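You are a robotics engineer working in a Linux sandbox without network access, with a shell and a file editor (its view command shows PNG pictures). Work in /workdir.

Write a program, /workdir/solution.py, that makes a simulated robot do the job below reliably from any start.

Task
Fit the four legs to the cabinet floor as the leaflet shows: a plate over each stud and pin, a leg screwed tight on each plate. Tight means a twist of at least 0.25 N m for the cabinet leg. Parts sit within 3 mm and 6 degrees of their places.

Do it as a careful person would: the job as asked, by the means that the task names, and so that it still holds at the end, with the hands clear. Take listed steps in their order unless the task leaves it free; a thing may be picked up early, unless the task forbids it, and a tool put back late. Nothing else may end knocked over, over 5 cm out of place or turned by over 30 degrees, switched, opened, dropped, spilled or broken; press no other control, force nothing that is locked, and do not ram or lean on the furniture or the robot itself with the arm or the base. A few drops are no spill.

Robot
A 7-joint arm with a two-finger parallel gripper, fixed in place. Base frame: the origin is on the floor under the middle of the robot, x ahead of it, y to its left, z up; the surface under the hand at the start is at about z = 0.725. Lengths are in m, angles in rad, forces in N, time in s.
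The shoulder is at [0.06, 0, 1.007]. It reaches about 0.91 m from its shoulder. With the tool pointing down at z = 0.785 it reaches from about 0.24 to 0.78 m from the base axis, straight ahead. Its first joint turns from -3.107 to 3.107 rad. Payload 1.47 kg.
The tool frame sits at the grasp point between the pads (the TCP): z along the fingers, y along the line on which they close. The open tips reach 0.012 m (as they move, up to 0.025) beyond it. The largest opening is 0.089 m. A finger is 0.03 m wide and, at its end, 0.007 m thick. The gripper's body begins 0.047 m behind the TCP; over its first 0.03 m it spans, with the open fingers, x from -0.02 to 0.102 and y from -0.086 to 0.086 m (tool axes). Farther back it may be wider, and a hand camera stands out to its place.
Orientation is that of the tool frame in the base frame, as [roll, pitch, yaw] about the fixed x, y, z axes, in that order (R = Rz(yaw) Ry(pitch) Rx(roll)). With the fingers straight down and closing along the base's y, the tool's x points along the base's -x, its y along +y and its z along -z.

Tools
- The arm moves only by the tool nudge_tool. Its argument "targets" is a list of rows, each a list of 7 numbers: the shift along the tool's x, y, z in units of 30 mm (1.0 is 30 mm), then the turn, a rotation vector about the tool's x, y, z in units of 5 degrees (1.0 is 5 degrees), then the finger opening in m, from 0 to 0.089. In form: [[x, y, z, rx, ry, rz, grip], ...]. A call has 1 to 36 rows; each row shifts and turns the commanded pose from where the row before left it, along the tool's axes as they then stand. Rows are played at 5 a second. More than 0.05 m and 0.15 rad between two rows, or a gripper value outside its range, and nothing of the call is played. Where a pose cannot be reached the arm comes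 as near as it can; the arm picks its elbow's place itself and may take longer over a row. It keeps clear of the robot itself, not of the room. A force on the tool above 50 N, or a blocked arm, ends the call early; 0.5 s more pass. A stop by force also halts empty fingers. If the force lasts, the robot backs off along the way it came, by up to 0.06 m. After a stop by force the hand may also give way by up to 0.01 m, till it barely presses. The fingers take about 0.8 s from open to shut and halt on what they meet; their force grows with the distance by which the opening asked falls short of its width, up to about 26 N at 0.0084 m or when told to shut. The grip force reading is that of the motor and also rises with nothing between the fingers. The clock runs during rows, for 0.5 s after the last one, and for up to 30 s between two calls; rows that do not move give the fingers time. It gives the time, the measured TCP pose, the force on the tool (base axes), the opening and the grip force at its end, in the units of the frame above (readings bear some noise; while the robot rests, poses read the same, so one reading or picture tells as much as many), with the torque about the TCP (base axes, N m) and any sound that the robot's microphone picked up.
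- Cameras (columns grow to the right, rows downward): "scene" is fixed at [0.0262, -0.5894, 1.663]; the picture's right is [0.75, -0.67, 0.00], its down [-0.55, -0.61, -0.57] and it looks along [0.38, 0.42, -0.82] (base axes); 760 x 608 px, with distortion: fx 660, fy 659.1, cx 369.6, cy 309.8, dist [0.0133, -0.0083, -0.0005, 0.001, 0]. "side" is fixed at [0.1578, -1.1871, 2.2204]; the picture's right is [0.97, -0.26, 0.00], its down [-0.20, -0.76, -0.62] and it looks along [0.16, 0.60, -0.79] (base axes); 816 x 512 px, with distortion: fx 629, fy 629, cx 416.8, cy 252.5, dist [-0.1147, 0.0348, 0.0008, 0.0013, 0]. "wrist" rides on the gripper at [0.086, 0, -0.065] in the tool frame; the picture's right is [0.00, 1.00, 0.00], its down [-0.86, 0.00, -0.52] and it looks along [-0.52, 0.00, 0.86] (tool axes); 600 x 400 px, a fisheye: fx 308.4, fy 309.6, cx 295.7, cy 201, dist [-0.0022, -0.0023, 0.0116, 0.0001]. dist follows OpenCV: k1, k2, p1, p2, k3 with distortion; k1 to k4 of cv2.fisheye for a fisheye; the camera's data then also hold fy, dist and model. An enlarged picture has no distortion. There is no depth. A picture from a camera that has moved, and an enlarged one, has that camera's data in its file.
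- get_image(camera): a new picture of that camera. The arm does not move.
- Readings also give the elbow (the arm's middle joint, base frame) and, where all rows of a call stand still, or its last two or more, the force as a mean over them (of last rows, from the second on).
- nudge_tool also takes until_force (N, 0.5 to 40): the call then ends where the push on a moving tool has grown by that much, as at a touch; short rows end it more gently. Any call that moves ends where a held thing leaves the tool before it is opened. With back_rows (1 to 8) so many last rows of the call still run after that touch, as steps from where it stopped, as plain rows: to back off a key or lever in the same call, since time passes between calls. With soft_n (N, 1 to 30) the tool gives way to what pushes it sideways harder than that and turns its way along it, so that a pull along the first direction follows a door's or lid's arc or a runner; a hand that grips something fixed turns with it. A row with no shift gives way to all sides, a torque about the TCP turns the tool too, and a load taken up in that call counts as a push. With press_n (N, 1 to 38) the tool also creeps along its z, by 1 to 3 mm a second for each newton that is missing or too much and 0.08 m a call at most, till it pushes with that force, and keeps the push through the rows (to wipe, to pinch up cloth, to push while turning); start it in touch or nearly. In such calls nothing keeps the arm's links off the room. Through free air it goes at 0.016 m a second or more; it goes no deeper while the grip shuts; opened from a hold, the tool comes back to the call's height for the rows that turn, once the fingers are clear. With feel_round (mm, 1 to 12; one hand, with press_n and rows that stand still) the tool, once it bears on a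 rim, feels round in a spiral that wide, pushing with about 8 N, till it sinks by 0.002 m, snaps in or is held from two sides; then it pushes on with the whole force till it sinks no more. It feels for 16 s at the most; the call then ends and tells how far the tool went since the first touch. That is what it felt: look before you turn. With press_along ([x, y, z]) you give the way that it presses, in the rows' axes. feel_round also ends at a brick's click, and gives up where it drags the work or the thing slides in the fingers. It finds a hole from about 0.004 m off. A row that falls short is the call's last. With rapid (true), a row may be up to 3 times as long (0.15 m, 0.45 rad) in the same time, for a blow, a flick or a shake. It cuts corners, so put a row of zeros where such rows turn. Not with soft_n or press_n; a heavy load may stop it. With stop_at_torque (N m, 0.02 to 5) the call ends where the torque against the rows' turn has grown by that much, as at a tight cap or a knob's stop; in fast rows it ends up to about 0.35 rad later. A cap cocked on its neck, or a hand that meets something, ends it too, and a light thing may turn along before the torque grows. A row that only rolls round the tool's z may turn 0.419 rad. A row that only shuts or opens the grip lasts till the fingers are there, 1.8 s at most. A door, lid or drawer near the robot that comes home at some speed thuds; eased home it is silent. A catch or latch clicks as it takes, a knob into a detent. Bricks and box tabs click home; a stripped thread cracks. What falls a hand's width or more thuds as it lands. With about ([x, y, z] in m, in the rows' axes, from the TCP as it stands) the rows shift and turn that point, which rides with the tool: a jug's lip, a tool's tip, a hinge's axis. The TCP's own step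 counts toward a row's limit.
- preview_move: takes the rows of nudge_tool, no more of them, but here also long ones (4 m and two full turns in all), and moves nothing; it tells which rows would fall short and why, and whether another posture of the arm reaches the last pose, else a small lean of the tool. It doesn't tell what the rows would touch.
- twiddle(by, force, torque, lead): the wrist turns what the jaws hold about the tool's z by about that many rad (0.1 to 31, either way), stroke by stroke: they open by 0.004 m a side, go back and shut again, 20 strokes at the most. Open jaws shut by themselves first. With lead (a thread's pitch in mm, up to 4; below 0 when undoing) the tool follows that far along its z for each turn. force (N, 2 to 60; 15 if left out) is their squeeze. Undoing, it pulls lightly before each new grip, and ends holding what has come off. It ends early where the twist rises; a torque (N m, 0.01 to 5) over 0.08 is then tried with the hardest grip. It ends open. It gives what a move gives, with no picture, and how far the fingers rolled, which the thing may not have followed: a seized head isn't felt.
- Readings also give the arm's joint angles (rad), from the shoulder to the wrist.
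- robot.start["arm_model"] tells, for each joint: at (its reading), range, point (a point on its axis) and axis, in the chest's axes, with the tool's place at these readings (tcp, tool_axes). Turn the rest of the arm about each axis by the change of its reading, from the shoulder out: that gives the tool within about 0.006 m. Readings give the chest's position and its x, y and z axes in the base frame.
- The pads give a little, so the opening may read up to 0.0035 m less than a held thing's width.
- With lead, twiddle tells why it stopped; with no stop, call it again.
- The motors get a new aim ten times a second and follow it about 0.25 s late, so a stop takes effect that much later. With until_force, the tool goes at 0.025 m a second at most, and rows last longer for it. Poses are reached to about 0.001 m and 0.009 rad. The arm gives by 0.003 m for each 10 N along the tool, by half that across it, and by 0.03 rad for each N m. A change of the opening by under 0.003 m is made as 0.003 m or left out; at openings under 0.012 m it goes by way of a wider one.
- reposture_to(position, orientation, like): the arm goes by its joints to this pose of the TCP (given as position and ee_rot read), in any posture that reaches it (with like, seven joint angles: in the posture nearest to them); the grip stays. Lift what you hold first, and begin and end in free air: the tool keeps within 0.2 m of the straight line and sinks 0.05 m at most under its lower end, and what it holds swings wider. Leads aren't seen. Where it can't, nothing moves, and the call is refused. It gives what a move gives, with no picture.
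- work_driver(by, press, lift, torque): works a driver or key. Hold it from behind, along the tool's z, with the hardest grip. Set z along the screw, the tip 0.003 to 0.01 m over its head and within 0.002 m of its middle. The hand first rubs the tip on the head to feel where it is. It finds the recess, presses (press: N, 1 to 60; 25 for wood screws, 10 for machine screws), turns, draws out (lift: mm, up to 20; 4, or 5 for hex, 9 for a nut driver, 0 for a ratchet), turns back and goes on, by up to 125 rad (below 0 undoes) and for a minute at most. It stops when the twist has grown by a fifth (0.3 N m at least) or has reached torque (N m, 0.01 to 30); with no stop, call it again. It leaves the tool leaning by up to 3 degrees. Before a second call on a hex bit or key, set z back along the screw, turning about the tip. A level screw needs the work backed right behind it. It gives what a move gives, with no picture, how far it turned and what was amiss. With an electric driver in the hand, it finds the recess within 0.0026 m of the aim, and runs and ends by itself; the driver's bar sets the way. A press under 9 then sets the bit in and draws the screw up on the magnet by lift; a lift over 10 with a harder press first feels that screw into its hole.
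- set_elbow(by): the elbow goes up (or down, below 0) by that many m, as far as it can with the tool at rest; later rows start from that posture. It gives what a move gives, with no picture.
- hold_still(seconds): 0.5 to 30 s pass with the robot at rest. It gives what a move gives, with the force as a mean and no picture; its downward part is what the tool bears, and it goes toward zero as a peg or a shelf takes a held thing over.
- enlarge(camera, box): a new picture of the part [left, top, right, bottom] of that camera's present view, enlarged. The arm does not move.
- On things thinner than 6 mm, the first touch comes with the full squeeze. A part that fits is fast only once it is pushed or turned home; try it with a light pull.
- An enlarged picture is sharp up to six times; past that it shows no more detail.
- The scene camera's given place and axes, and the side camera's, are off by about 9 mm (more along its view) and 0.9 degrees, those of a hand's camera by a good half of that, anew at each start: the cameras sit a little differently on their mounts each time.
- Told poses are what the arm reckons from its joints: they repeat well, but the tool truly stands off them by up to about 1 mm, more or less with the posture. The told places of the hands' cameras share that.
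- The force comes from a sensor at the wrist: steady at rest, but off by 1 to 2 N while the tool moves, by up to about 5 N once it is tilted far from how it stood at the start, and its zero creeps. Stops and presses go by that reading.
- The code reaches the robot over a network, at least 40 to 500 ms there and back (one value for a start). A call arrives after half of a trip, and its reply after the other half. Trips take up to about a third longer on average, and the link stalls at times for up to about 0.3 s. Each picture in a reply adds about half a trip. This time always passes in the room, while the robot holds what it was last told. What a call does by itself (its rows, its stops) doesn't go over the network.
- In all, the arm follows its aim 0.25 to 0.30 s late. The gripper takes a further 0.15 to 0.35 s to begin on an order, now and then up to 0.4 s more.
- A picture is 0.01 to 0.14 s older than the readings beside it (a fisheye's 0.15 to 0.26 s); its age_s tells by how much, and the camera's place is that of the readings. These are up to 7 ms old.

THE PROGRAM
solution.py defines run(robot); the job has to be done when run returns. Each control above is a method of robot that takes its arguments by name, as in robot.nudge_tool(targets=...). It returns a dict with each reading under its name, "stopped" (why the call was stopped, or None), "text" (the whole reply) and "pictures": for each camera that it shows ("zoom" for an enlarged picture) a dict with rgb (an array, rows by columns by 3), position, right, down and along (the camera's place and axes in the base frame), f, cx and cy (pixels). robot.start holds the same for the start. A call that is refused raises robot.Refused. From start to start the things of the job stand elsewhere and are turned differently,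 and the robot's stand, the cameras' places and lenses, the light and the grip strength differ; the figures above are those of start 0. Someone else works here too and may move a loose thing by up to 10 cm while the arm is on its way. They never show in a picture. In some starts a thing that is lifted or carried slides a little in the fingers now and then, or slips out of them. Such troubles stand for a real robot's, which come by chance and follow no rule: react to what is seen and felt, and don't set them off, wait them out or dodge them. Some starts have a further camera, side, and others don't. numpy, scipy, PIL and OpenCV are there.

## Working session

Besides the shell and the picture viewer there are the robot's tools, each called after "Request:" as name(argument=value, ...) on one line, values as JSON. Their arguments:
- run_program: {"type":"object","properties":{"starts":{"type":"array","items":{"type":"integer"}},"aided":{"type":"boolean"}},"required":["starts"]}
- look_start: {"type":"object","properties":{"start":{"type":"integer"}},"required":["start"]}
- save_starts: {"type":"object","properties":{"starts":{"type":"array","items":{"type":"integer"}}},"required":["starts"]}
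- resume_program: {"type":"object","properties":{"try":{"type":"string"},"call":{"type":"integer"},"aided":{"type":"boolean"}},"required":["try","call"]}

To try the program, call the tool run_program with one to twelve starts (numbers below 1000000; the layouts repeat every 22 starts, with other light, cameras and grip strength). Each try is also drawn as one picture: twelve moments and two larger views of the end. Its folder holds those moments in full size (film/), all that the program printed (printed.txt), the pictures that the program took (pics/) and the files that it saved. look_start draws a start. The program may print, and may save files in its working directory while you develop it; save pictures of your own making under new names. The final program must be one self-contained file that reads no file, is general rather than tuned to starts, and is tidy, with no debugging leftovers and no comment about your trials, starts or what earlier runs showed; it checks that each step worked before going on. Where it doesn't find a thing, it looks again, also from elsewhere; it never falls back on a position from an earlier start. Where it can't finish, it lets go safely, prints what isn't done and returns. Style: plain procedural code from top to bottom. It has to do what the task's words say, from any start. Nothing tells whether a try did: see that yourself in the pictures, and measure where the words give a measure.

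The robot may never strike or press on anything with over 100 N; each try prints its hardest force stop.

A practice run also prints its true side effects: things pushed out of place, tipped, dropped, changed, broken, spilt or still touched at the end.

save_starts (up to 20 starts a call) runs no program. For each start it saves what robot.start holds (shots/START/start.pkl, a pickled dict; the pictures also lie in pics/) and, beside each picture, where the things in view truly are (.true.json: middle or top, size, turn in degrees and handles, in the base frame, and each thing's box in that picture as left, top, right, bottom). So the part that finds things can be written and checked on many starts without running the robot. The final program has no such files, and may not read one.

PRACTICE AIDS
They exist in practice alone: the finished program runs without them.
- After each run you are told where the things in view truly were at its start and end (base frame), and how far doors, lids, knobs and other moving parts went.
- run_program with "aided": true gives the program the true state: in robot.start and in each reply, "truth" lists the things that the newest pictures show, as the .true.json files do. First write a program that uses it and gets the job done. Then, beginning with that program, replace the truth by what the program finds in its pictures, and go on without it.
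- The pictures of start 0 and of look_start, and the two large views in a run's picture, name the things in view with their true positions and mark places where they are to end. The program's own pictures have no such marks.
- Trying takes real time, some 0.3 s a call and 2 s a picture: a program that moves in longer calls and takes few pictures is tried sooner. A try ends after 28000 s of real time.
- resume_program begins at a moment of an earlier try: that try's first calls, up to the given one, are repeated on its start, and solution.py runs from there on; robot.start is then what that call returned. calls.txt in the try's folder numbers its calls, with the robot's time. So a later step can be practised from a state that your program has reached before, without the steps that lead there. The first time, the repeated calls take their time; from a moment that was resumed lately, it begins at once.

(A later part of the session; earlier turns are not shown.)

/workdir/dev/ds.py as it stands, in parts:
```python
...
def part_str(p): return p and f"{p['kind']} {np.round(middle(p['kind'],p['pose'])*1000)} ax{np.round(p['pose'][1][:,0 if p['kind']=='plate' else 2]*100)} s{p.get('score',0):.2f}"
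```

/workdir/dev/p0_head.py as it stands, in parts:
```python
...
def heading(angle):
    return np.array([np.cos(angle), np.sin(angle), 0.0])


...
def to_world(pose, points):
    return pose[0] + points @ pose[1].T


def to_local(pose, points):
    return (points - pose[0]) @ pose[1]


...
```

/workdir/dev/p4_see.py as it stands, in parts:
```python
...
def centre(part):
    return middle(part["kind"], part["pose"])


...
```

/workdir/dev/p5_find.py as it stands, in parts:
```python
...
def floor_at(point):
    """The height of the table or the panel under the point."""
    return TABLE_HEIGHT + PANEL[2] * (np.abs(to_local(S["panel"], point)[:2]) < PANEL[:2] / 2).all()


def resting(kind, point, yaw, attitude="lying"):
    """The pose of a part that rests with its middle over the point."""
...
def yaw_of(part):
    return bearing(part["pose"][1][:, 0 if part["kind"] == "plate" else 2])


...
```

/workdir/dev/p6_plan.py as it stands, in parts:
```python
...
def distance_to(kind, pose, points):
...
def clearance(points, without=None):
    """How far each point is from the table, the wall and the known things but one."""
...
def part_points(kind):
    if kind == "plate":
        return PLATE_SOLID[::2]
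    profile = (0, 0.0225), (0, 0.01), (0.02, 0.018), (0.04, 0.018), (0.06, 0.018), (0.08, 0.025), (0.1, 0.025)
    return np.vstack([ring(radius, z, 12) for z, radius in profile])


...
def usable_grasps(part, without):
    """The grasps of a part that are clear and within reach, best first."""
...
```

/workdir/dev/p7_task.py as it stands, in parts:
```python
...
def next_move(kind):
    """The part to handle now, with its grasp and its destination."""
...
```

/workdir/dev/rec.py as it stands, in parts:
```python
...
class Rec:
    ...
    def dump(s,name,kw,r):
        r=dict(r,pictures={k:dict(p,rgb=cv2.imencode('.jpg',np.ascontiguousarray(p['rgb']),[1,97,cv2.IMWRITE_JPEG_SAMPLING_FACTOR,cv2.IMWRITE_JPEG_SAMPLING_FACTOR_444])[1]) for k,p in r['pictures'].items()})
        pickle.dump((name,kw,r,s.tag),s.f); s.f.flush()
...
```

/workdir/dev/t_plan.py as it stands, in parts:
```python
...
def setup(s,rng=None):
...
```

```bash
cd /workdir/dev; export OMP_NUM_THREADS=1 OPENBLAS_NUM_THREADS=1 PYTHONPATH=/workdir/dev:$PYTHONPATH; grep -A6 "^\[131 " ../runs/021_start81/notes.txt | grep leg | cut -c1-100; sed -n '30,80p' t_plan.py; cat > t_moved.py <<'E'
import sys; args=sys.argv[1:]; sys.argv=['x','q']
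from t_plan import *
import copy
def cases(s,n):
    rng=np.random.default_rng(s); setup(s); base=copy.deepcopy(S['loose'])
    for i in range(len(base)):
        k=0
        for _ in range(60):
            if k==n: break
            S['loose']=copy.deepcopy(base); part=S['loose'][i]; kind=part['kind']
            c=centre(part)+heading(rng.uniform(0,7))*rng.uniform(0.04,0.1); p=resting(kind,c,yaw_of(part)+rng.uniform(-1,1))
            if floor_at(c)<0.73 and clearance(to_world(p,part_points(kind))+0.02*UP,part).min()>0.012 and c[0]>0.3:
                part['pose']=p; k+=1
                S['loose']=[q for q in S['loose'] if q is part or q['kind']=='leg' and kind=='plate']
                S['fitted']=[('plate',j) for j in range(4)] if kind=='leg' else []
                yield part
if __name__=='__main__':
    out=[]; tot={'plate':0,'leg':0}
    for s in map(int,args[1:]):
        for part in cases(s,5):
            kind=part['kind']; tot[kind]+=1; c=centre(part)
            if gap(c,S['shoulder'])<0.62 and distance_to('leaflet',S['leaflet'],c[None])[0]>0.13 and c[0]>0.36: continue
            try: next_move(kind)
            except Mishap:
                print(s,part_str(part),'reach %.2f'%gap(c,S['shoulder']),'leaflet',np.round(to_local(S['leaflet'],c)[:2],2),'grasps',len(usable_grasps(part,part)),flush=True)
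                out.append((copy.deepcopy({k:v for k,v in S.items()}),kind))
    print(tot); pickle.dump(out,open(args[0],'wb'))
E
(timeout 570 python t_moved.py /tmp/m0.pkl 0 1 2 3 4 5 6 7 8 9 > /tmp/a.txt 2>&1 &) ; timeout 570 python t_moved.py /tmp/m1.pkl 10 11 12 13 14 15 16 17 18 19 > /tmp/b.txt 2>&1; sleep 5; cat /tmp/a.txt /tmp/b.txt | cut -c1-150
```

```text
      leg [ 605.9 -107.7  748.8] ax[-98.3  18.1   3.6] s0.74
      leg [398.4 540.8 748.8] ax[-88.6  46.1   3.6] s0.72
      leg [ 510.3 -218.6  748.8] ax[-55.2 -83.3   3.6] s0.71
      leg [483.  689.2 748.8] ax[96.7 25.3  3.6] s0.65 cpu6.7
    q,ok=solve_joints(pose[0][None],pose[1][None],q[None]); h=0
    if check:
        w=route(pose,q[0]) if ok[0] else None
        if w is None: raise Mishap(f'no route {ok} from {S["aim"][0]} q {np.round(S["reply"]["joint angles"],2)} to {pose[0]} q {q[0].round(2)}')
        h=max(p[0][2] for p in w)
    S['aim']=pose; S['reply']['joint angles']=q[0]; return h
def dry(s,rng=None):
    setup(s,rng); out=[]; t0=time.time()
    jump(looking_at(np.array([0.06,0,0.725])+0.52*heading(-0.8),0.47,-0.8,0.545),check=False)
    try:
        for _ in range(30):
            kind=next((k for k in KINDS if open_stations(k)),None)
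            if not kind: break
            part,g,pl=next_move(kind); kind=part['kind']; S['reply']['opening']=g['opening']
            out.append(f"{kind[0]}>{pl['aim'][0]}({g['cost']:.1f},{pl['cost']:.1f}")
            jump(shifted(g['tool'],UP*HOVER),g['joints']); jump(shifted(g['tool'],UP*0.06),g['joints'],False)
            S['loose']=[p for p in S['loose'] if p is not part]; S['held']=dict(kind=kind,pose=inverse(g['hold'])); S['reply']['opening']=g['width']
            if pl['aim']=='station':
                h=jump(side_view(pl),pl['joints']); S['fitted'].append((kind,pl['station'])); jump(shifted(pl['tool'],UP*0.035),pl['joints'],False)
            else:
                h=jump(shifted(pl['tool'],UP*0.06),pl['joints']); S['loose'].append(dict(kind=kind,pose=pl['pose'],score=1)); jump(shifted(pl['tool'],UP*HOVER),pl['joints'],False)
            S['held']=None; out[-1]+=f",{h*100:.0f})"
    except Mishap as e: out.append(f'FAIL {e} {[(p["kind"],middle(p["kind"],p["pose"]).round(2).tolist()) for p in S["loose"]]}')
    return out,time.time()-t0
if __name__=='__main__':
    for s in map(int,sys.argv[2:]):
        out,t=dry(s%20,np.random.default_rng(s) if s>=20 else None)
        if sys.argv[1]=='v': print(s,' '.join(out),f'{t:.0f}s',flush=True)
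        else: print(s,' '.join(o if 'FAIL' in o else o[:3] for o in out),f'{t:.0f}s',flush=True)
0 plate [ 808. -242.  731.] ax[-99.  15.   0.] s1.00 reach 0.79 leaflet [ 0.1  -0.27] grasps 0
1 leg [ 806. -461.  749.] ax[-13. -99.   4.] s1.00 reach 0.88 leaflet [ 0.22 -0.55] grasps 0
{'plate': 200, 'leg': 200}
12 plate [ 704. -652.  731.] ax[-98.  18.   0.] s1.00 reach 0.92 leaflet [-0.09 -0.66] grasps 0
12 plate [ 758. -620.  731.] ax[-100.    3.    0.] s1.00 reach 0.93 leaflet [-0.03 -0.63] grasps 0
12 plate [ 727. -603.  731.] ax[-69.  72.   0.] s1.00 reach 0.90 leaflet [-0.07 -0.61] grasps 0
12 plate [ 738. -641.  731.] ax[-55.  84.   0.] s1.00 reach 0.93 leaflet [-0.05 -0.65] grasps 0
13 leg [681. 611. 749.] ax[100.  -3.   4.] s1.00 reach 0.87 leaflet [-0.05  0.58] grasps 0
17 leg [ 823. -434.  749.] ax[62. 78.  4.] s1.00 reach 0.88 leaflet [-0.1  -0.59] grasps 0
17 leg [ 785. -510.  749.] ax[89. 46.  4.] s1.00 reach 0.89 leaflet [-0.16 -0.66] grasps 0
18 plate [798. 516. 731.] ax[100.  -5.   0.] s1.00 reach 0.90 leaflet [-0.02  0.39] grasps 0
{'plate': 200, 'leg': 200}
```

```bash
cd /workdir; ls; ls dev; wc -l dev/p[0-9]_*.py; cat solution.py
```

```text
dev
mont.py
pics
runs
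shots
show.sh
solution.py
start0
view
__pycache__
basic.py
cal0.py
ds.py
e1.py
e2.py
e3.py
e4.py
ed.py
fallback_012.py
harness.py
nt.sh
old
p0_head.py
p1_kin.py
p2_move.py
p3_cam.py
p4_see.py
p5_find.py
p6_plan.py
p7_task.py
pick.py
rec.py
sheet.py
slips.py
stats.py
stub.py
stub_drops.py
t_audit.py
t_bias.py
t_bias2.py
t_cal.py
t_close.py
t_close2.py
t_close3.py
t_close4.py
t_dbg.py
t_g.py
t_hand.py
t_kin.py
t_lean.py
t_moved.py
t_onstud.py
t_plan.py
t_post.py
t_st.py
t_stray.py
t_tilt.py
t_top.py
undef.py
x0.pkl
  118 dev/p0_head.py
   68 dev/p1_kin.py
   73 dev/p2_move.py
   53 dev/p3_cam.py
  232 dev/p4_see.py
  276 dev/p5_find.py
  349 dev/p6_plan.py
  482 dev/p7_task.py
 1651 total
import sys; sys.path.insert(0,'/workdir/dev')
import harness
def run(robot): harness.main(robot)
```

```bash
cd /workdir/dev; cat p0_head.py p1_*.py p2_*.py
```

```text
"""Fit the four plates, then the four legs, to the cabinet floor.

Everything is found with the hand camera.  A pose is a pair (position, axes), the axes being the
columns of a rotation matrix.  A plate's frame lies at the foot of its stud hole with x toward the
pin hole; a leg's frame lies at the mouth of its bore with z toward the foot.
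"""
import contextlib
import itertools

import cv2
import numpy as np
from scipy.optimize import least_squares
from scipy.spatial.transform import Rotation

X, Y, UP = np.eye(3)
DOWN = np.diag([1.0, -1.0, -1.0])

# The parts, in metres and newton metres.
KINDS = ("plate", "leg")
TABLE_HEIGHT = 0.725
PANEL = np.array([0.48, 0.23, 0.018])
STUD_PLACES = [(0.19, 0.072), (0.19, -0.072), (-0.19, -0.072), (-0.19, 0.072)]
STUD_HEIGHT = 0.027
PIN_OFFSET = 0.036
PLATE_THICKNESS = 0.012
LEG_LENGTH = 0.1
THREAD_LENGTH = 0.006
THREAD_PITCH_MM = 1.5
TORQUE = 0.4
LEAFLET = np.array([0.42, 0.297])
LEAFLET_LEAN = 0.48
WALL_BEHIND_LEAFLET = 0.23

# The hand.
WIDE_OPEN = 0.089
FINGER_THICKNESS = (0, 0.007, 0.03, 0.055, 0.08), (0.007, 0.014, 0.016, 0.03, 0.042)
CAMERA_PLACE = np.array([0.086, 0.0, -0.065])
CAMERA_AXES = Rotation.from_euler("zy", [np.pi / 2, -0.5455]).as_matrix()
HELD_SIGHT_OFFSET = np.array([0.001, 0.0, 0.0])

# What is known of the robot and the room while the program runs.
S = {}


class Mishap(Exception):
    """A step didn't work out; the robot has to get clear and look again."""


# ---------------------------------------------------------------- geometry

def turn(vector):
    return Rotation.from_rotvec(vector).as_matrix()


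def angle_between(a, b):
    return Rotation.from_matrix(a.T @ b).magnitude()


def unit(vector):
    return vector / np.linalg.norm(vector)


def unit_rows(vectors):
    return vectors / np.maximum(np.linalg.norm(vectors, axis=-1, keepdims=True), 1e-12)


def heading(angle):
    return np.array([np.cos(angle), np.sin(angle), 0.0])


def bearing(vector):
    return np.arctan2(vector[1], vector[0])


def gap(a, b):
    """Distance between two points as seen from above."""
    return np.hypot(a[0] - b[0], a[1] - b[1])


def compose(a, b):
    return a[0] + a[1] @ b[0], a[1] @ b[1]


def inverse(pose):
    return -pose[1].T @ pose[0], pose[1].T


def shifted(pose, by):
    return pose[0] + by, pose[1]


def aligned(axes, direction):
    """The axes, turned the shortest way till their z points in the direction."""
    return Rotation.align_vectors(direction, axes[:, 2])[0].as_matrix() @ axes


def with_x_toward(z, direction):
    """Axes with the given z, and x as near to the direction as it can be."""
    y = unit(np.cross(z, direction))
    return np.c_[np.cross(y, z), y, z]


def to_world(pose, points):
    return pose[0] + points @ pose[1].T


def to_local(pose, points):
    return (points - pose[0]) @ pose[1]


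def grid(*axes):
    return np.array(list(itertools.product(*axes)), float)


def ring(radius, z, count=40, x=0.0):
    a = np.arange(count) * 2 * np.pi / count
    return np.c_[x + radius * np.cos(a), radius * np.sin(a), np.full(count, z)]


# ---------------------------------------------------------------- the arm's kinematics

def forward(joints):
    """For rows of joint angles: the TCP, the tool's axes, and each joint's place and axis."""
    model = S["arm"]
    axes = np.tile(np.eye(3), (len(joints), 1, 1))
    origin = np.tile(S["chest"], (len(joints), 1))
    places, hinges = [], []
    for i, (point, axis) in enumerate(zip(model["point"], model["axis"])):
        places.append(origin + axes @ point)
        hinges.append(axes @ axis)
        axes = axes @ turn(np.outer(joints[:, i] - model["at"][i], axis))
        origin = places[-1] - axes @ point
    return (origin + axes @ model["tcp"], axes @ model["tool_axes"].T,
            np.stack(places, 1), np.stack(hinges, 1))


def solve_joints(positions, axes, joints):
    """Joint angles for many tool poses, from the given guesses, and which of them got there."""
    low, high = S["arm"]["range"].T + np.array([[0.1], [-0.1]])
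    low[3], high[3] = 0.55, 2.85
    joints = np.clip(joints, low, high)
    weight = np.tile([1, 1, 0.15, 1, 1, 1, 1.0], (len(joints), 1))
    for _ in range(40):
        tcp, tool, places, hinges = forward(joints)
        twist = Rotation.from_matrix(axes @ tool.transpose(0, 2, 1)).as_rotvec()
        error = np.c_[positions - tcp, 0.3 * twist]
        if np.abs(error).max() < 2e-4:
            break
        jacobian = np.concatenate([np.cross(hinges, tcp[:, None] - places), 0.3 * hinges], 2)
        weighted = jacobian * weight[..., None]
        gram = jacobian.transpose(0, 2, 1) @ weighted + 1e-4 * np.eye(6)
        step = (weighted @ np.linalg.solve(gram, error[..., None]))[..., 0]
        wanted = joints + step / np.maximum(1, np.abs(step).max(1, keepdims=True) / 0.4)
        joints = np.clip(wanted, low, high)
        weight[joints != wanted] *= 0.3
    return joints, np.abs(error).max(1) < 6e-4


def postures(poses):
    """For each tool pose an easy posture and its strain, which is infinite if out of reach."""
    positions, axes = (np.array(column) for column in zip(*poses))
    wrists = positions - 0.2 * axes[:, :, 2] - S["shoulder"]
    azimuth = np.arctan2(wrists[:, 1], wrists[:, 0])
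    roll = (azimuth + np.arctan2(-axes[:, 1, 0] - axes[:, 0, 1], axes[:, 0, 0] - axes[:, 1, 1])
            + np.pi) % (2 * np.pi) - np.pi
    guesses = np.tile([0, 0.4, 0, 1.9, 0, 0.9, 0.0], (3, len(poses), 1))
    guesses[:, :, 0] = azimuth
    guesses[:, :, 6] = roll, roll - 2 * np.pi * np.sign(roll), roll
    guesses[2, :, 5] = -0.4
    joints, reached = solve_joints(np.tile(positions, (3, 1)), np.tile(axes, (3, 1, 1)),
                                   guesses.reshape(-1, 7))
    strain = (np.abs(joints[:, 2]) + 0.3 * joints[:, 4] ** 2 + np.maximum(0, np.abs(joints[:, 6]) - 2.5)
              + np.maximum(0, 0.4 - np.abs(joints[:, 5])) + 2 * np.maximum(0, 0.95 - joints[:, 3])
              + 3 * np.maximum(0, joints[:, 3] - 2.7))
    reached &= (np.abs(joints[:, 2]) < 1.0) & (np.abs(joints[:, 4]) < np.where(joints[:, 5] > 0.25, 2.1, 0.7))
    strain = np.where(reached, strain, np.inf).reshape(3, -1)
    best, index = strain.argmin(0), np.arange(len(poses))
    return joints.reshape(3, -1, 7)[best, index], strain[best, index]


def read_arm(start):
    S["arm"] = {key: np.array(value, float) for key, value in start["arm_model"].items()}
    S["arm"]["axis"] /= np.linalg.norm(S["arm"]["axis"], axis=1, keepdims=True)
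    S["chest"] = np.array(start["chest position"])
    S["shoulder"] = S["chest"] + S["arm"]["point"][0]



# ---------------------------------------------------------------- moving

def measured():
    reply = S["reply"]
    return np.array(reply["position"]), Rotation.from_euler("xyz", reply["ee_rot"]).as_matrix()


def call(control, **arguments):
    """Run a control that gives readings, and notice if the held part is gone."""
    try:
        reply = S["reply"] = getattr(S["robot"], control)(**arguments)
    except S["robot"].Refused as refusal:
        raise Mishap(f"{control} was refused: {refusal}") from None
    S["aim"], held = measured(), S["held"]
    if held and ("left the tool" in (reply["stopped"] or "") or reply["opening"] < held["width"] - 0.025):
        S["held"] = None
        raise Mishap(f"a {held['kind']} slipped out of the fingers")
    return reply


def between(start, end, share):
    twist = Rotation.from_matrix(start[1].T @ end[1]).as_rotvec()
    return start[0] + (end[0] - start[0]) * share, start[1] @ turn(twist * share)


def line(start, end, step):
    """Poses from start (left out) to end, no farther apart than a row may be."""
    count = int(max(np.linalg.norm(end[0] - start[0]) / step, angle_between(start[1], end[1]) / 0.145)) + 1
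    return [between(start, end, share) for share in np.arange(1, count + 1) / count]


def play(poses, **options):
    """Send the tool through the poses.  True if it came to the last one without a stop.

    Rows count from the arm's commanded pose, which isn't told.  S["aim"] estimates it from what
    was asked and what is read, so asking for a pose again takes out half of the error left.
    """
    rows = []
    for before, after in zip([S["aim"]] + poses, poses):
        shift, axes = compose(inverse(before), after)
        twist = Rotation.from_matrix(axes).as_rotvec(degrees=True)
        rows.append(np.r_[shift / 0.03, twist / 5, S["grip"]].tolist())
    for first in range(0, len(rows), 36):
        reply = call("nudge_tool", targets=rows[first:first + 36], **options)
        asked, reached = poses[:first + 36][-1], measured()
        astray = np.linalg.norm(asked[0] - reached[0]) > 0.015 or angle_between(asked[1], reached[1]) > 0.06
        if reply["stopped"] or astray:
            return False
    S["aim"] = between(poses[-1], measured(), 0.5)
    return True


def move(pose, step=0.03):
    if not play(line(S["aim"], pose, step)):
        raise Mishap("the arm didn't get there")


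def rise(height):
    move(shifted(S["aim"], UP * height))


def feel_to(pose, force, step):
    """Go slowly toward the pose, stopping at a touch.  Gives the tool's height above the pose."""
    play(line(S["aim"], pose, step), until_force=force)
    return measured()[0][2] - pose[0][2]


def set_grip(opening):
    S["grip"] = float(min(opening, WIDE_OPEN))
    play([S["aim"]] * 2)
    return S["reply"]["opening"]
```

```bash
cd /workdir/dev; cat p6_*.py
```

```text
# ---------------------------------------------------------------- keeping clear

def outside(*excesses):
    """Distance from a solid, given how far the points lie beyond each of its bounds."""
    excesses = np.array(excesses)
    return np.sqrt(np.sum(np.maximum(excesses, 0) ** 2, 0)) + np.minimum(excesses.max(0), 0)


def distance_to(kind, pose, points):
    x, y, z = to_local(pose, points).T

    def rod(radius, low, high, place=0.0):
        return outside(np.hypot(x - place, y) - radius, low - z, z - high)

    if kind == "plate":
        along = np.clip(x / 0.042 - 0.15, 0, 1)
        return rod(0.027 - 0.011 * along, 0, PLATE_THICKNESS, 0.042 * along)
    if kind == "leg":
        return np.min([rod(0.0225, 0, 0.01), rod(0.0175, 0, 0.08), rod(0.025, 0.08, LEG_LENGTH)], 0)
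    if kind == "station":
        return np.minimum(rod(0.006, 0, STUD_HEIGHT), rod(0.005, 0, 0.011, PIN_OFFSET))
    if kind == "panel":
        return outside(np.abs(x) - PANEL[0] / 2, np.abs(y) - PANEL[1] / 2, z)
    before = z * np.sin(LEAFLET_LEAN) - x * np.cos(LEAFLET_LEAN)
    return outside(before, np.abs(y) - LEAFLET[0] / 2, z - LEAFLET[1] * np.cos(LEAFLET_LEAN)) - 0.008


def clearance(points, without=None):
    """How far each point is from the table, the wall and the known things but one."""
    flat = points.reshape(-1, 3)
    room = flat[:, 2] - TABLE_HEIGHT
    if "leaflet" in S:
        room = np.min([room, S["leaflet"][0][0] + WALL_BEHIND_LEAFLET - flat[:, 0],
                       distance_to("leaflet", S["leaflet"], flat), distance_to("panel", S["panel"], flat)], 0)
        things = [("station", station(index)) for index in range(4)]
        things += [(kind, seat(kind, index)) for kind, index in S["fitted"]]
        things += [(part["kind"], part["pose"]) for part in S["loose"] if part is not without]
        for kind, pose in things:
            near = np.abs(flat - middle(kind, pose)).max(1) < 0.14
            room[near] = np.minimum(room[near], distance_to(kind, pose, flat[near]))
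    return room.reshape(points.shape[:-1])


def hand_balls(opening):
    """The hand as rows of x, y, z and the room needed round that point, in the tool frame."""
    balls = [(x, side * (opening / 2 + out), fingertip(opening) - back, 0.0015 + 0.08 * back)
             for back in (0, 0.008, 0.016, 0.026, 0.04, 0.055, 0.07) for side in (-1, 1)
             for x in np.linspace(-0.015, 0.015, 5)
             for out in (0, np.interp(back, *FINGER_THICKNESS))]
    balls += [(0, y, -0.068, 0.028) for y in (-0.045, -0.02, 0.02, 0.045)]
    balls += [(0, y, -0.105, 0.045) for y in (-0.02, 0.02)] + [(0, 0, z, 0.055) for z in (-0.15, -0.2, -0.25)]
    balls += [(0.086, 0, -0.068, 0.031), (0.055, 0, -0.09, 0.02), (-0.05, 0, -0.115, 0.037)]
    return np.array(balls)


def part_points(kind):
    if kind == "plate":
        return PLATE_SOLID[::2]
    profile = (0, 0.0225), (0, 0.01), (0.02, 0.018), (0.04, 0.018), (0.06, 0.018), (0.08, 0.025), (0.1, 0.025)
    return np.vstack([ring(radius, z, 12) for z, radius in profile])


def spare_room(poses, balls, without=None):
    """For each pose the least room left round the balls that ride on it."""
    points = np.array([to_world(pose, balls[:, :3]) for pose in poses])
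    return (clearance(points, without) - balls[:, 3]).min(1)


def arm_room(joints):
    """For each posture the least room left round the forearm and the wrist."""
    places = forward(joints)[2]
    elbow, wrist, flange = places[:, 3:4], places[:, 5:6], places[:, 6:7]
    share = np.linspace(0, 1, 6)[:, None]
    points = np.concatenate([elbow + (wrist - elbow) * share, wrist + (flange - wrist) * share[1:3]], 1)
    return clearance(points).min(1) - 0.07


def route(goal, goal_joints):
    """The lowest clear way to the goal: up, across and down.  None if there is none.

    To get round the leaflet the way may be drawn inward, spread wider or bent as the joints swing.
    """
    start, joints = S["aim"], np.array(S["reply"]["joint angles"])
    balls = hand_balls(max(S["reply"]["opening"], S["grip"]))
    if S["held"]:
        points = to_world(S["held"]["pose"], part_points(S["held"]["kind"]))
        balls = np.vstack([balls, np.c_[points, np.full(len(points), 0.002)]])
    at_start, wanted = np.minimum(0.012, spare_room([start, goal], balls) - 0.002)
    count = int(max(np.linalg.norm(goal[0] - start[0]) / 0.03, np.abs(goal_joints - joints).sum() / 0.25)) + 2
    shares = np.linspace(0, 1, count)[:, None]
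    guesses = joints + (goal_joints - joints) * shares
    swung, turns = forward(guesses)[:2]
    turns[0], turns[-1] = start[1], goal[1]
    bulge = swung - swung[0] - (swung[-1] - swung[0]) * shares
    ends = np.array([start[0], goal[0]])
    heights = np.arange(ends[:, 2].min(), TABLE_HEIGHT + 0.45, 0.02)
    for height, inward, wider, bend in sorted(grid(heights, (0, 0.25, 0.35, 0.43), (0, 0.07), (0, 1)),
                                              key=lambda way: way @ (1, 0.25, 1, 0.1)):
        first, last = np.maximum(ends, (-np.inf, -np.inf, height)) + wider * np.sign(ends) * Y
        across = first + (last - first) * shares + bend * bulge
        outward = (across - S["shoulder"]) * (1, 1, 0)
        across -= unit_rows(outward) * np.maximum(0, np.linalg.norm(outward, axis=1) + inward - 0.85)[:, None]
        corners = [start, *zip(across, turns), goal]
        away, *way = [line(before, after, 0.015) for before, after in zip(corners, corners[1:])]
        if spare_room(sum(way, []), balls).min() < wanted or spare_room(away, balls).min() < at_start - 0.004:
            continue
        found, reached = solve_joints(across, turns, guesses)
        reached[0] |= np.allclose(across[0], start[0])
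        if reached.all() and np.abs(np.diff(found, axis=0)).max() < 0.6 and arm_room(found[1:]).min() > 0:
            return smoothed(corners, 0.03 if S["held"] else 0.045)
    return None


def smoothed(corners, step):
    """Rows through the corners, leaving out those that add nothing."""
    poses = [corners[0]]
    for corner in corners[1:]:
        if np.linalg.norm(corner[0] - poses[-1][0]) > 1e-5 or angle_between(corner[1], poses[-1][1]) > 1e-4:
            poses += line(poses[-1], corner, step)
    return poses[1:]


def is_wound_up():
    """Whether the upper arm or the forearm has rolled over, so that the joints near their ends."""
    joints = S["reply"]["joint angles"]
    return abs(joints[2]) > 1.25 or abs(joints[4]) > 2.3


def unwind():
    """Draw the empty hand up into free air and, if the arm can, take an easy posture there."""
    azimuth = bearing(S["aim"][0] - S["shoulder"])
    wrist = S["shoulder"] + 0.54 * heading(azimuth) + 0.25 * UP
    lifted = shifted(S["aim"], UP * np.clip(TABLE_HEIGHT + 0.22 - S["aim"][0][2], 0.0, 0.15))
    free, easy = ((wrist + 0.2 * axes[:, 2], axes) for axes in (lifted[1], turn(UP * azimuth) @ DOWN))
    way = smoothed([S["aim"], lifted, free], 0.03)
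    if way and (spare_room(way, hand_balls(S["grip"])).min() < 0 or not play(way)):
        return
    with contextlib.suppress(Mishap):
        call("reposture_to", position=easy[0].tolist(), like=postures([easy])[0][0].tolist(),
             orientation=Rotation.from_matrix(easy[1]).as_euler("xyz").tolist())


def travel(goal, joints=None):
    """Move through free air to the goal, arriving in a posture like the given one."""
    if joints is None:
        joints = postures([goal])[0][0]
    (joints,), (reached,) = solve_joints(goal[0][None], goal[1][None], joints[None])
    for _ in range(2):
        if is_wound_up() and not S["held"]:
            unwind()
        way = route(goal, joints) if reached else None
        if way is None:
            raise Mishap("there is no clear way")
        if way and not play(way):
            raise Mishap("the arm didn't get there")
        if abs(S["reply"]["joint angles"][2] - joints[2]) > 0.4:
            call("set_elbow", by=0.2)
        if S["held"] or not is_wound_up():
            return


# ---------------------------------------------------------------- choosing grasps and places

PAD_DEPTH = 0.011
FOOT_GRIP = 0.0945
HOVER = 0.09


def points_down(axes):
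    return axes[2, 2] < -0.45


def plate_grasps(pose):
    """Ways to take a plate, as (its pose, the tool's pose on it, width, cost, fit to mount with)."""
    across = [(swivel, 0) for swivel in (0, -10, 10, -20, 20, -30, 30)]
    lengthwise = [(swivel, aside) for swivel in (90, 75, 105, 60, 120) for aside in (0, -0.006, 0.006)]
    straight = [(0, 0, shallow) for shallow in (0, 0.004)]
    aslant = [(tilt, flip, 0) for tilt in (20, 32, 42, 52) for flip in (0, 180)]
    for (swivel, aside), half_turn, (tilt, flip, shallow) in itertools.product(
            across + lengthwise, (0, 180), straight + aslant):
        lean, closing = np.radians(tilt), heading(np.radians(swivel - 90))
        width, between_pads = 0.054, np.zeros(3)
        if swivel > 45:
            width = round(0.043 + 0.042 * closing[0], 3)
            between_pads = 0.021 * X - 0.0055 * closing + aside * np.cross(UP, closing)
        axes = turn(UP * np.radians(swivel + half_turn + 180)) @ turn(-Y * lean) @ DOWN @ turn(UP * np.radians(flip))
        side = -np.sign(axes[2, 0]) if tilt else 0.0
        place = between_pads - axes @ (side * 0.015 * min(1, tilt / 45), 0, fingertip(width))
        place[2] = 0.0025 + shallow + fingertip(width) * np.cos(lean) + 0.015 * np.sin(lean)
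        cost = (0.02 * abs((swivel + 45) % 90 - 45) + 0.015 * tilt + 0.3 * bool(flip) + 1.5 * (swivel > 45)
                + 400 * shallow + 80 * abs(aside))
        yield pose, (place, axes), width, cost, tilt == half_turn == 0 and abs(swivel) <= 10


def leg_grasps(pose):
    """Ways to take a leg: by its foot, from above or aslant, and by its body."""
    axis = pose[1][:, 2]
    upright = with_x_toward(axis, -UP) if abs(axis[2]) < 0.95 else pose[1]
    holds = [(FOOT_GRIP - PAD_DEPTH, 90, 0.05, 0)]
    holds += [(0.089, slant, 0.05, abs(slant - 45) / 30) for slant in (30, 37, 45, 55)]
    holds += [(0.04, slant, 0.035, 0.8 + abs(slant) / 60) for slant in (-45, -25, 0, 25, 45)]
    for (along, slant, width, cost), roll, flip, shallow in itertools.product(
            holds, np.arange(0, 360, 7.5), (0, 180), (0, 0.009)):
        if slant == 90 and (flip or shallow) or roll % 15 and (slant or abs(axis[2]) > 0.5):
            continue
        rolled = pose[0], upright @ turn(UP * np.radians(roll))
        axes = turn(Y * np.radians(slant + 90)) @ turn(UP * np.radians(flip))
        world = rolled[1] @ axes
        if abs(world[2, 1]) < 0.68:
            place = along * UP - (PAD_DEPTH + shallow) * axes[:, 2]
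            yield (rolled, (place, axes), width,
                   cost + 2 * abs(world[2, 1]) + 0.6 * bool(flip) + 100 * shallow, slant == 90)


def usable_grasps(part, without):
    """The grasps of a part that are clear and within reach, best first."""
    options = list((plate_grasps if part["kind"] == "plate" else leg_grasps)(part["pose"]))
    if part["kind"] == "plate" and part["pose"][1][2, 2] < 0.5:
        options += plate_grasps(compose(part["pose"], (UP * PLATE_THICKNESS, DOWN)))
    options = [option for option in options if points_down(option[0][1] @ option[1][1])]
    grasps = []
    for width in {option[2] for option in options}:
        left = [option for option in options if option[2] == width]
        room = spare_room([compose(*option[:2]) for option in left], hand_balls(width), without)
        left = [option for option, spare in zip(left, room) if spare > 0]
        for play_room, extra in (0.024, 0.0), (0.014, 0.3), (0.008, 0.8):
            opening = min(width + play_room, WIDE_OPEN)
            if not left:
                break
            tools = [compose(*option[:2]) for option in left]
            rooms = [spare_room([shifted(tool, UP * up) for tool in tools], hand_balls(opening), without)
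                     for up in (0, 0.02, 0.05, HOVER)]
            room = np.min(rooms, 0)
            cramp = 30 * np.maximum(0, 0.03 - rooms[-1]) + 100 * np.maximum(0, 0.005 - room) * (part["kind"] == "leg")
            grasps += [dict(pose=pose, hold=hold, tool=tools[i], width=width, opening=opening, mounts=mounts,
                            cost=cost + extra + cramp[i])
                       for i, (pose, hold, _, cost, mounts) in enumerate(left) if room[i] > 0]
            left = [option for option, spare in zip(left, room) if spare <= 0]
    return within_reach(grasps, HOVER)


def within_reach(options, lift):
    """The options whose tool pose the arm can take and rise from, with their postures, best first."""
    if not options:
        return []
    joints, strain = postures([option["tool"] for option in options])
    positions, axes = (np.array(column) for column in zip(*(option["tool"] for option in options)))
    good = np.isfinite(strain) & solve_joints(positions + UP * lift, axes, joints)[1] & (arm_room(joints) > 0)
    effort = 0.06 * np.abs(joints - S["reply"]["joint angles"]).sum(1)
    effort += 0.5 * min(4, max(0, S["failures"] - 1)) * np.random.default_rng(S["failures"]).random(len(options))
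    options = [dict(option, joints=joints[i], cost=option["cost"] + strain[i] + effort[i])
               for i, option in enumerate(options) if good[i]]
    return sorted(options, key=lambda option: option["cost"])


def free_spots(part, without):
    """Places on the table or the panel with room for the part, the nearest first."""
    here = centre(part)
    spots = np.vstack([here, here + grid(*[np.arange(-0.45, 0.46, 0.03)] * 2, [0])])
    reach = np.linalg.norm(spots[:, :2] - S["shoulder"][:2], axis=1)
    on_table = np.array([cv2.pointPolygonTest(S["table top"], spot[:2].tolist(), True) > -0.005 for spot in spots])
    edge = (np.abs(to_local(S["panel"], spots)[:, :2]) - PANEL[:2] / 2).max(1)
    off_studs = np.min([np.hypot(*(spots - station(index)[0]).T[:2]) for index in range(4)], 0) > 0.1
    spots = spots[on_table & off_studs & (reach > 0.3) & (reach < 0.66) & (np.abs(edge) > 0.05)]
    spots[:, 2] = [floor_at(spot) + 0.045 for spot in spots]
    spots = spots[clearance(spots, without) > 0.0445]
    return spots[np.argsort([gap(spot, here) for spot in spots])]


def places_for(part, grasp, attitude, without):
    """Ways to set the part down out of this grasp, best first."""
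    kind, here = part["kind"], centre(part)
    spots = free_spots(part, without)
    spots = np.vstack([spots[:6], spots[6:66:4], spots[66::12]])
    options = [dict(pose=pose, tool=compose(pose, grasp["hold"]), cost=5 * gap(spot, here))
               for spot in spots for yaw in np.arange(0, 2 * np.pi, np.pi / 6)
               for pose in [resting(kind, spot, yaw, attitude)]]
    options = [option for option in options if points_down(option["tool"][1])]
    if not options:
        return []
    body = np.c_[part_points(kind), np.full(len(part_points(kind)), 0.012)]
    tools = [option["tool"] for option in options]
    room = np.min([spare_room([shifted(option["pose"], UP * 0.014) for option in options], body, without),
                   spare_room([shifted(tool, UP * 0.003) for tool in tools], hand_balls(grasp["width"] + 0.02), without)
                   - 0.003], 0)
    return within_reach([option for option, spare in zip(options, room) if spare > 0], 0.06)


def stations_for(part, grasp, without):
    """The open stations at which this grasp can mount the part, best first."""
    kind = part["kind"]
    spins = [0.0] if kind == "plate" else np.arange(0, 2 * np.pi, np.pi / 4)
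    options = [dict(kind=kind, station=index, pose=pose, tool=compose(pose, grasp["hold"]),
                    cost=5 * gap(pose[0], part["pose"][0]))
               for index in open_stations(kind) for spin in spins
               for pose in [compose(seat(kind, index), (np.zeros(3), turn(UP * spin)))]]
    balls = hand_balls(grasp["width"] + 0.02)
    options = [option for option in options if spare_room([option["tool"]], balls, without)[0] > -0.001]
    return [option for option in within_reach(options, 0.035)[:6] if side_view(option, without)]


def side_view(place, without=None):
    """A tool pose beside a station from which the camera sees the stud past the held part."""
    position, axes = place["tool"]
    for offset in (0.058, 0, 0), (0.04, 0.055, 0), (0.04, -0.055, 0), (0.01, 0.07, 0), (0.01, -0.07, 0):
        tool = position + UP * (0.045 if place["kind"] == "plate" else 0.035) - axes @ offset, axes
        if (solve_joints(tool[0][None], axes[None], place["joints"][None])[1][0]
                and spare_room([tool], hand_balls(0.06), without)[0] > 0.005):
            return tool
    return None


def open_stations(kind):
    return [index for index in range(4) if (kind, index) not in S["fitted"]]


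def plan_for(part, aims, without):
    """A grasp of the part and where to take it: to a station, or else to where it can be taken anew.

    aims lists the kinds of destination, the most wanted first.  The loose part named by without
    is no obstacle: it is the one being moved.
    """
    grasps = usable_grasps(part, without)
    for rank, aim in enumerate(aims):
        if aim == "station":
            suited = [grasp for grasp in grasps if grasp["mounts"]]
        else:
            at_rest = resting(part["kind"], X, 0, aim)[1]
            suited = [grasp for grasp in grasps if points_down(at_rest @ grasp["hold"][1])]
        for grasp in suited[:3]:
            places = stations_for(part, grasp, without) if aim == "station" else places_for(part, grasp, aim, without)
            for place in places[:3] + places[3:40:6]:
                if aim == "station" or plan_for(dict(part, pose=place["pose"]), aims[:rank], without):
                    return grasp, dict(place, aim=aim)
    return None


def plan_to_make_room(stuck):
    """A neighbour of a part that can't be taken, a grasp of it and a place farther off."""
    def distance(part):
        return gap(centre(part), centre(stuck))

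    for part in sorted(S["loose"], key=distance)[1:3]:
        for grasp in usable_grasps(part, part)[:3] if distance(part) < 0.22 else []:
            for place in places_for(part, grasp, "lying", part):
                if distance(dict(part, pose=place["pose"])) > 0.25:
                    return part, grasp, dict(place, aim="lying")
    return None
```

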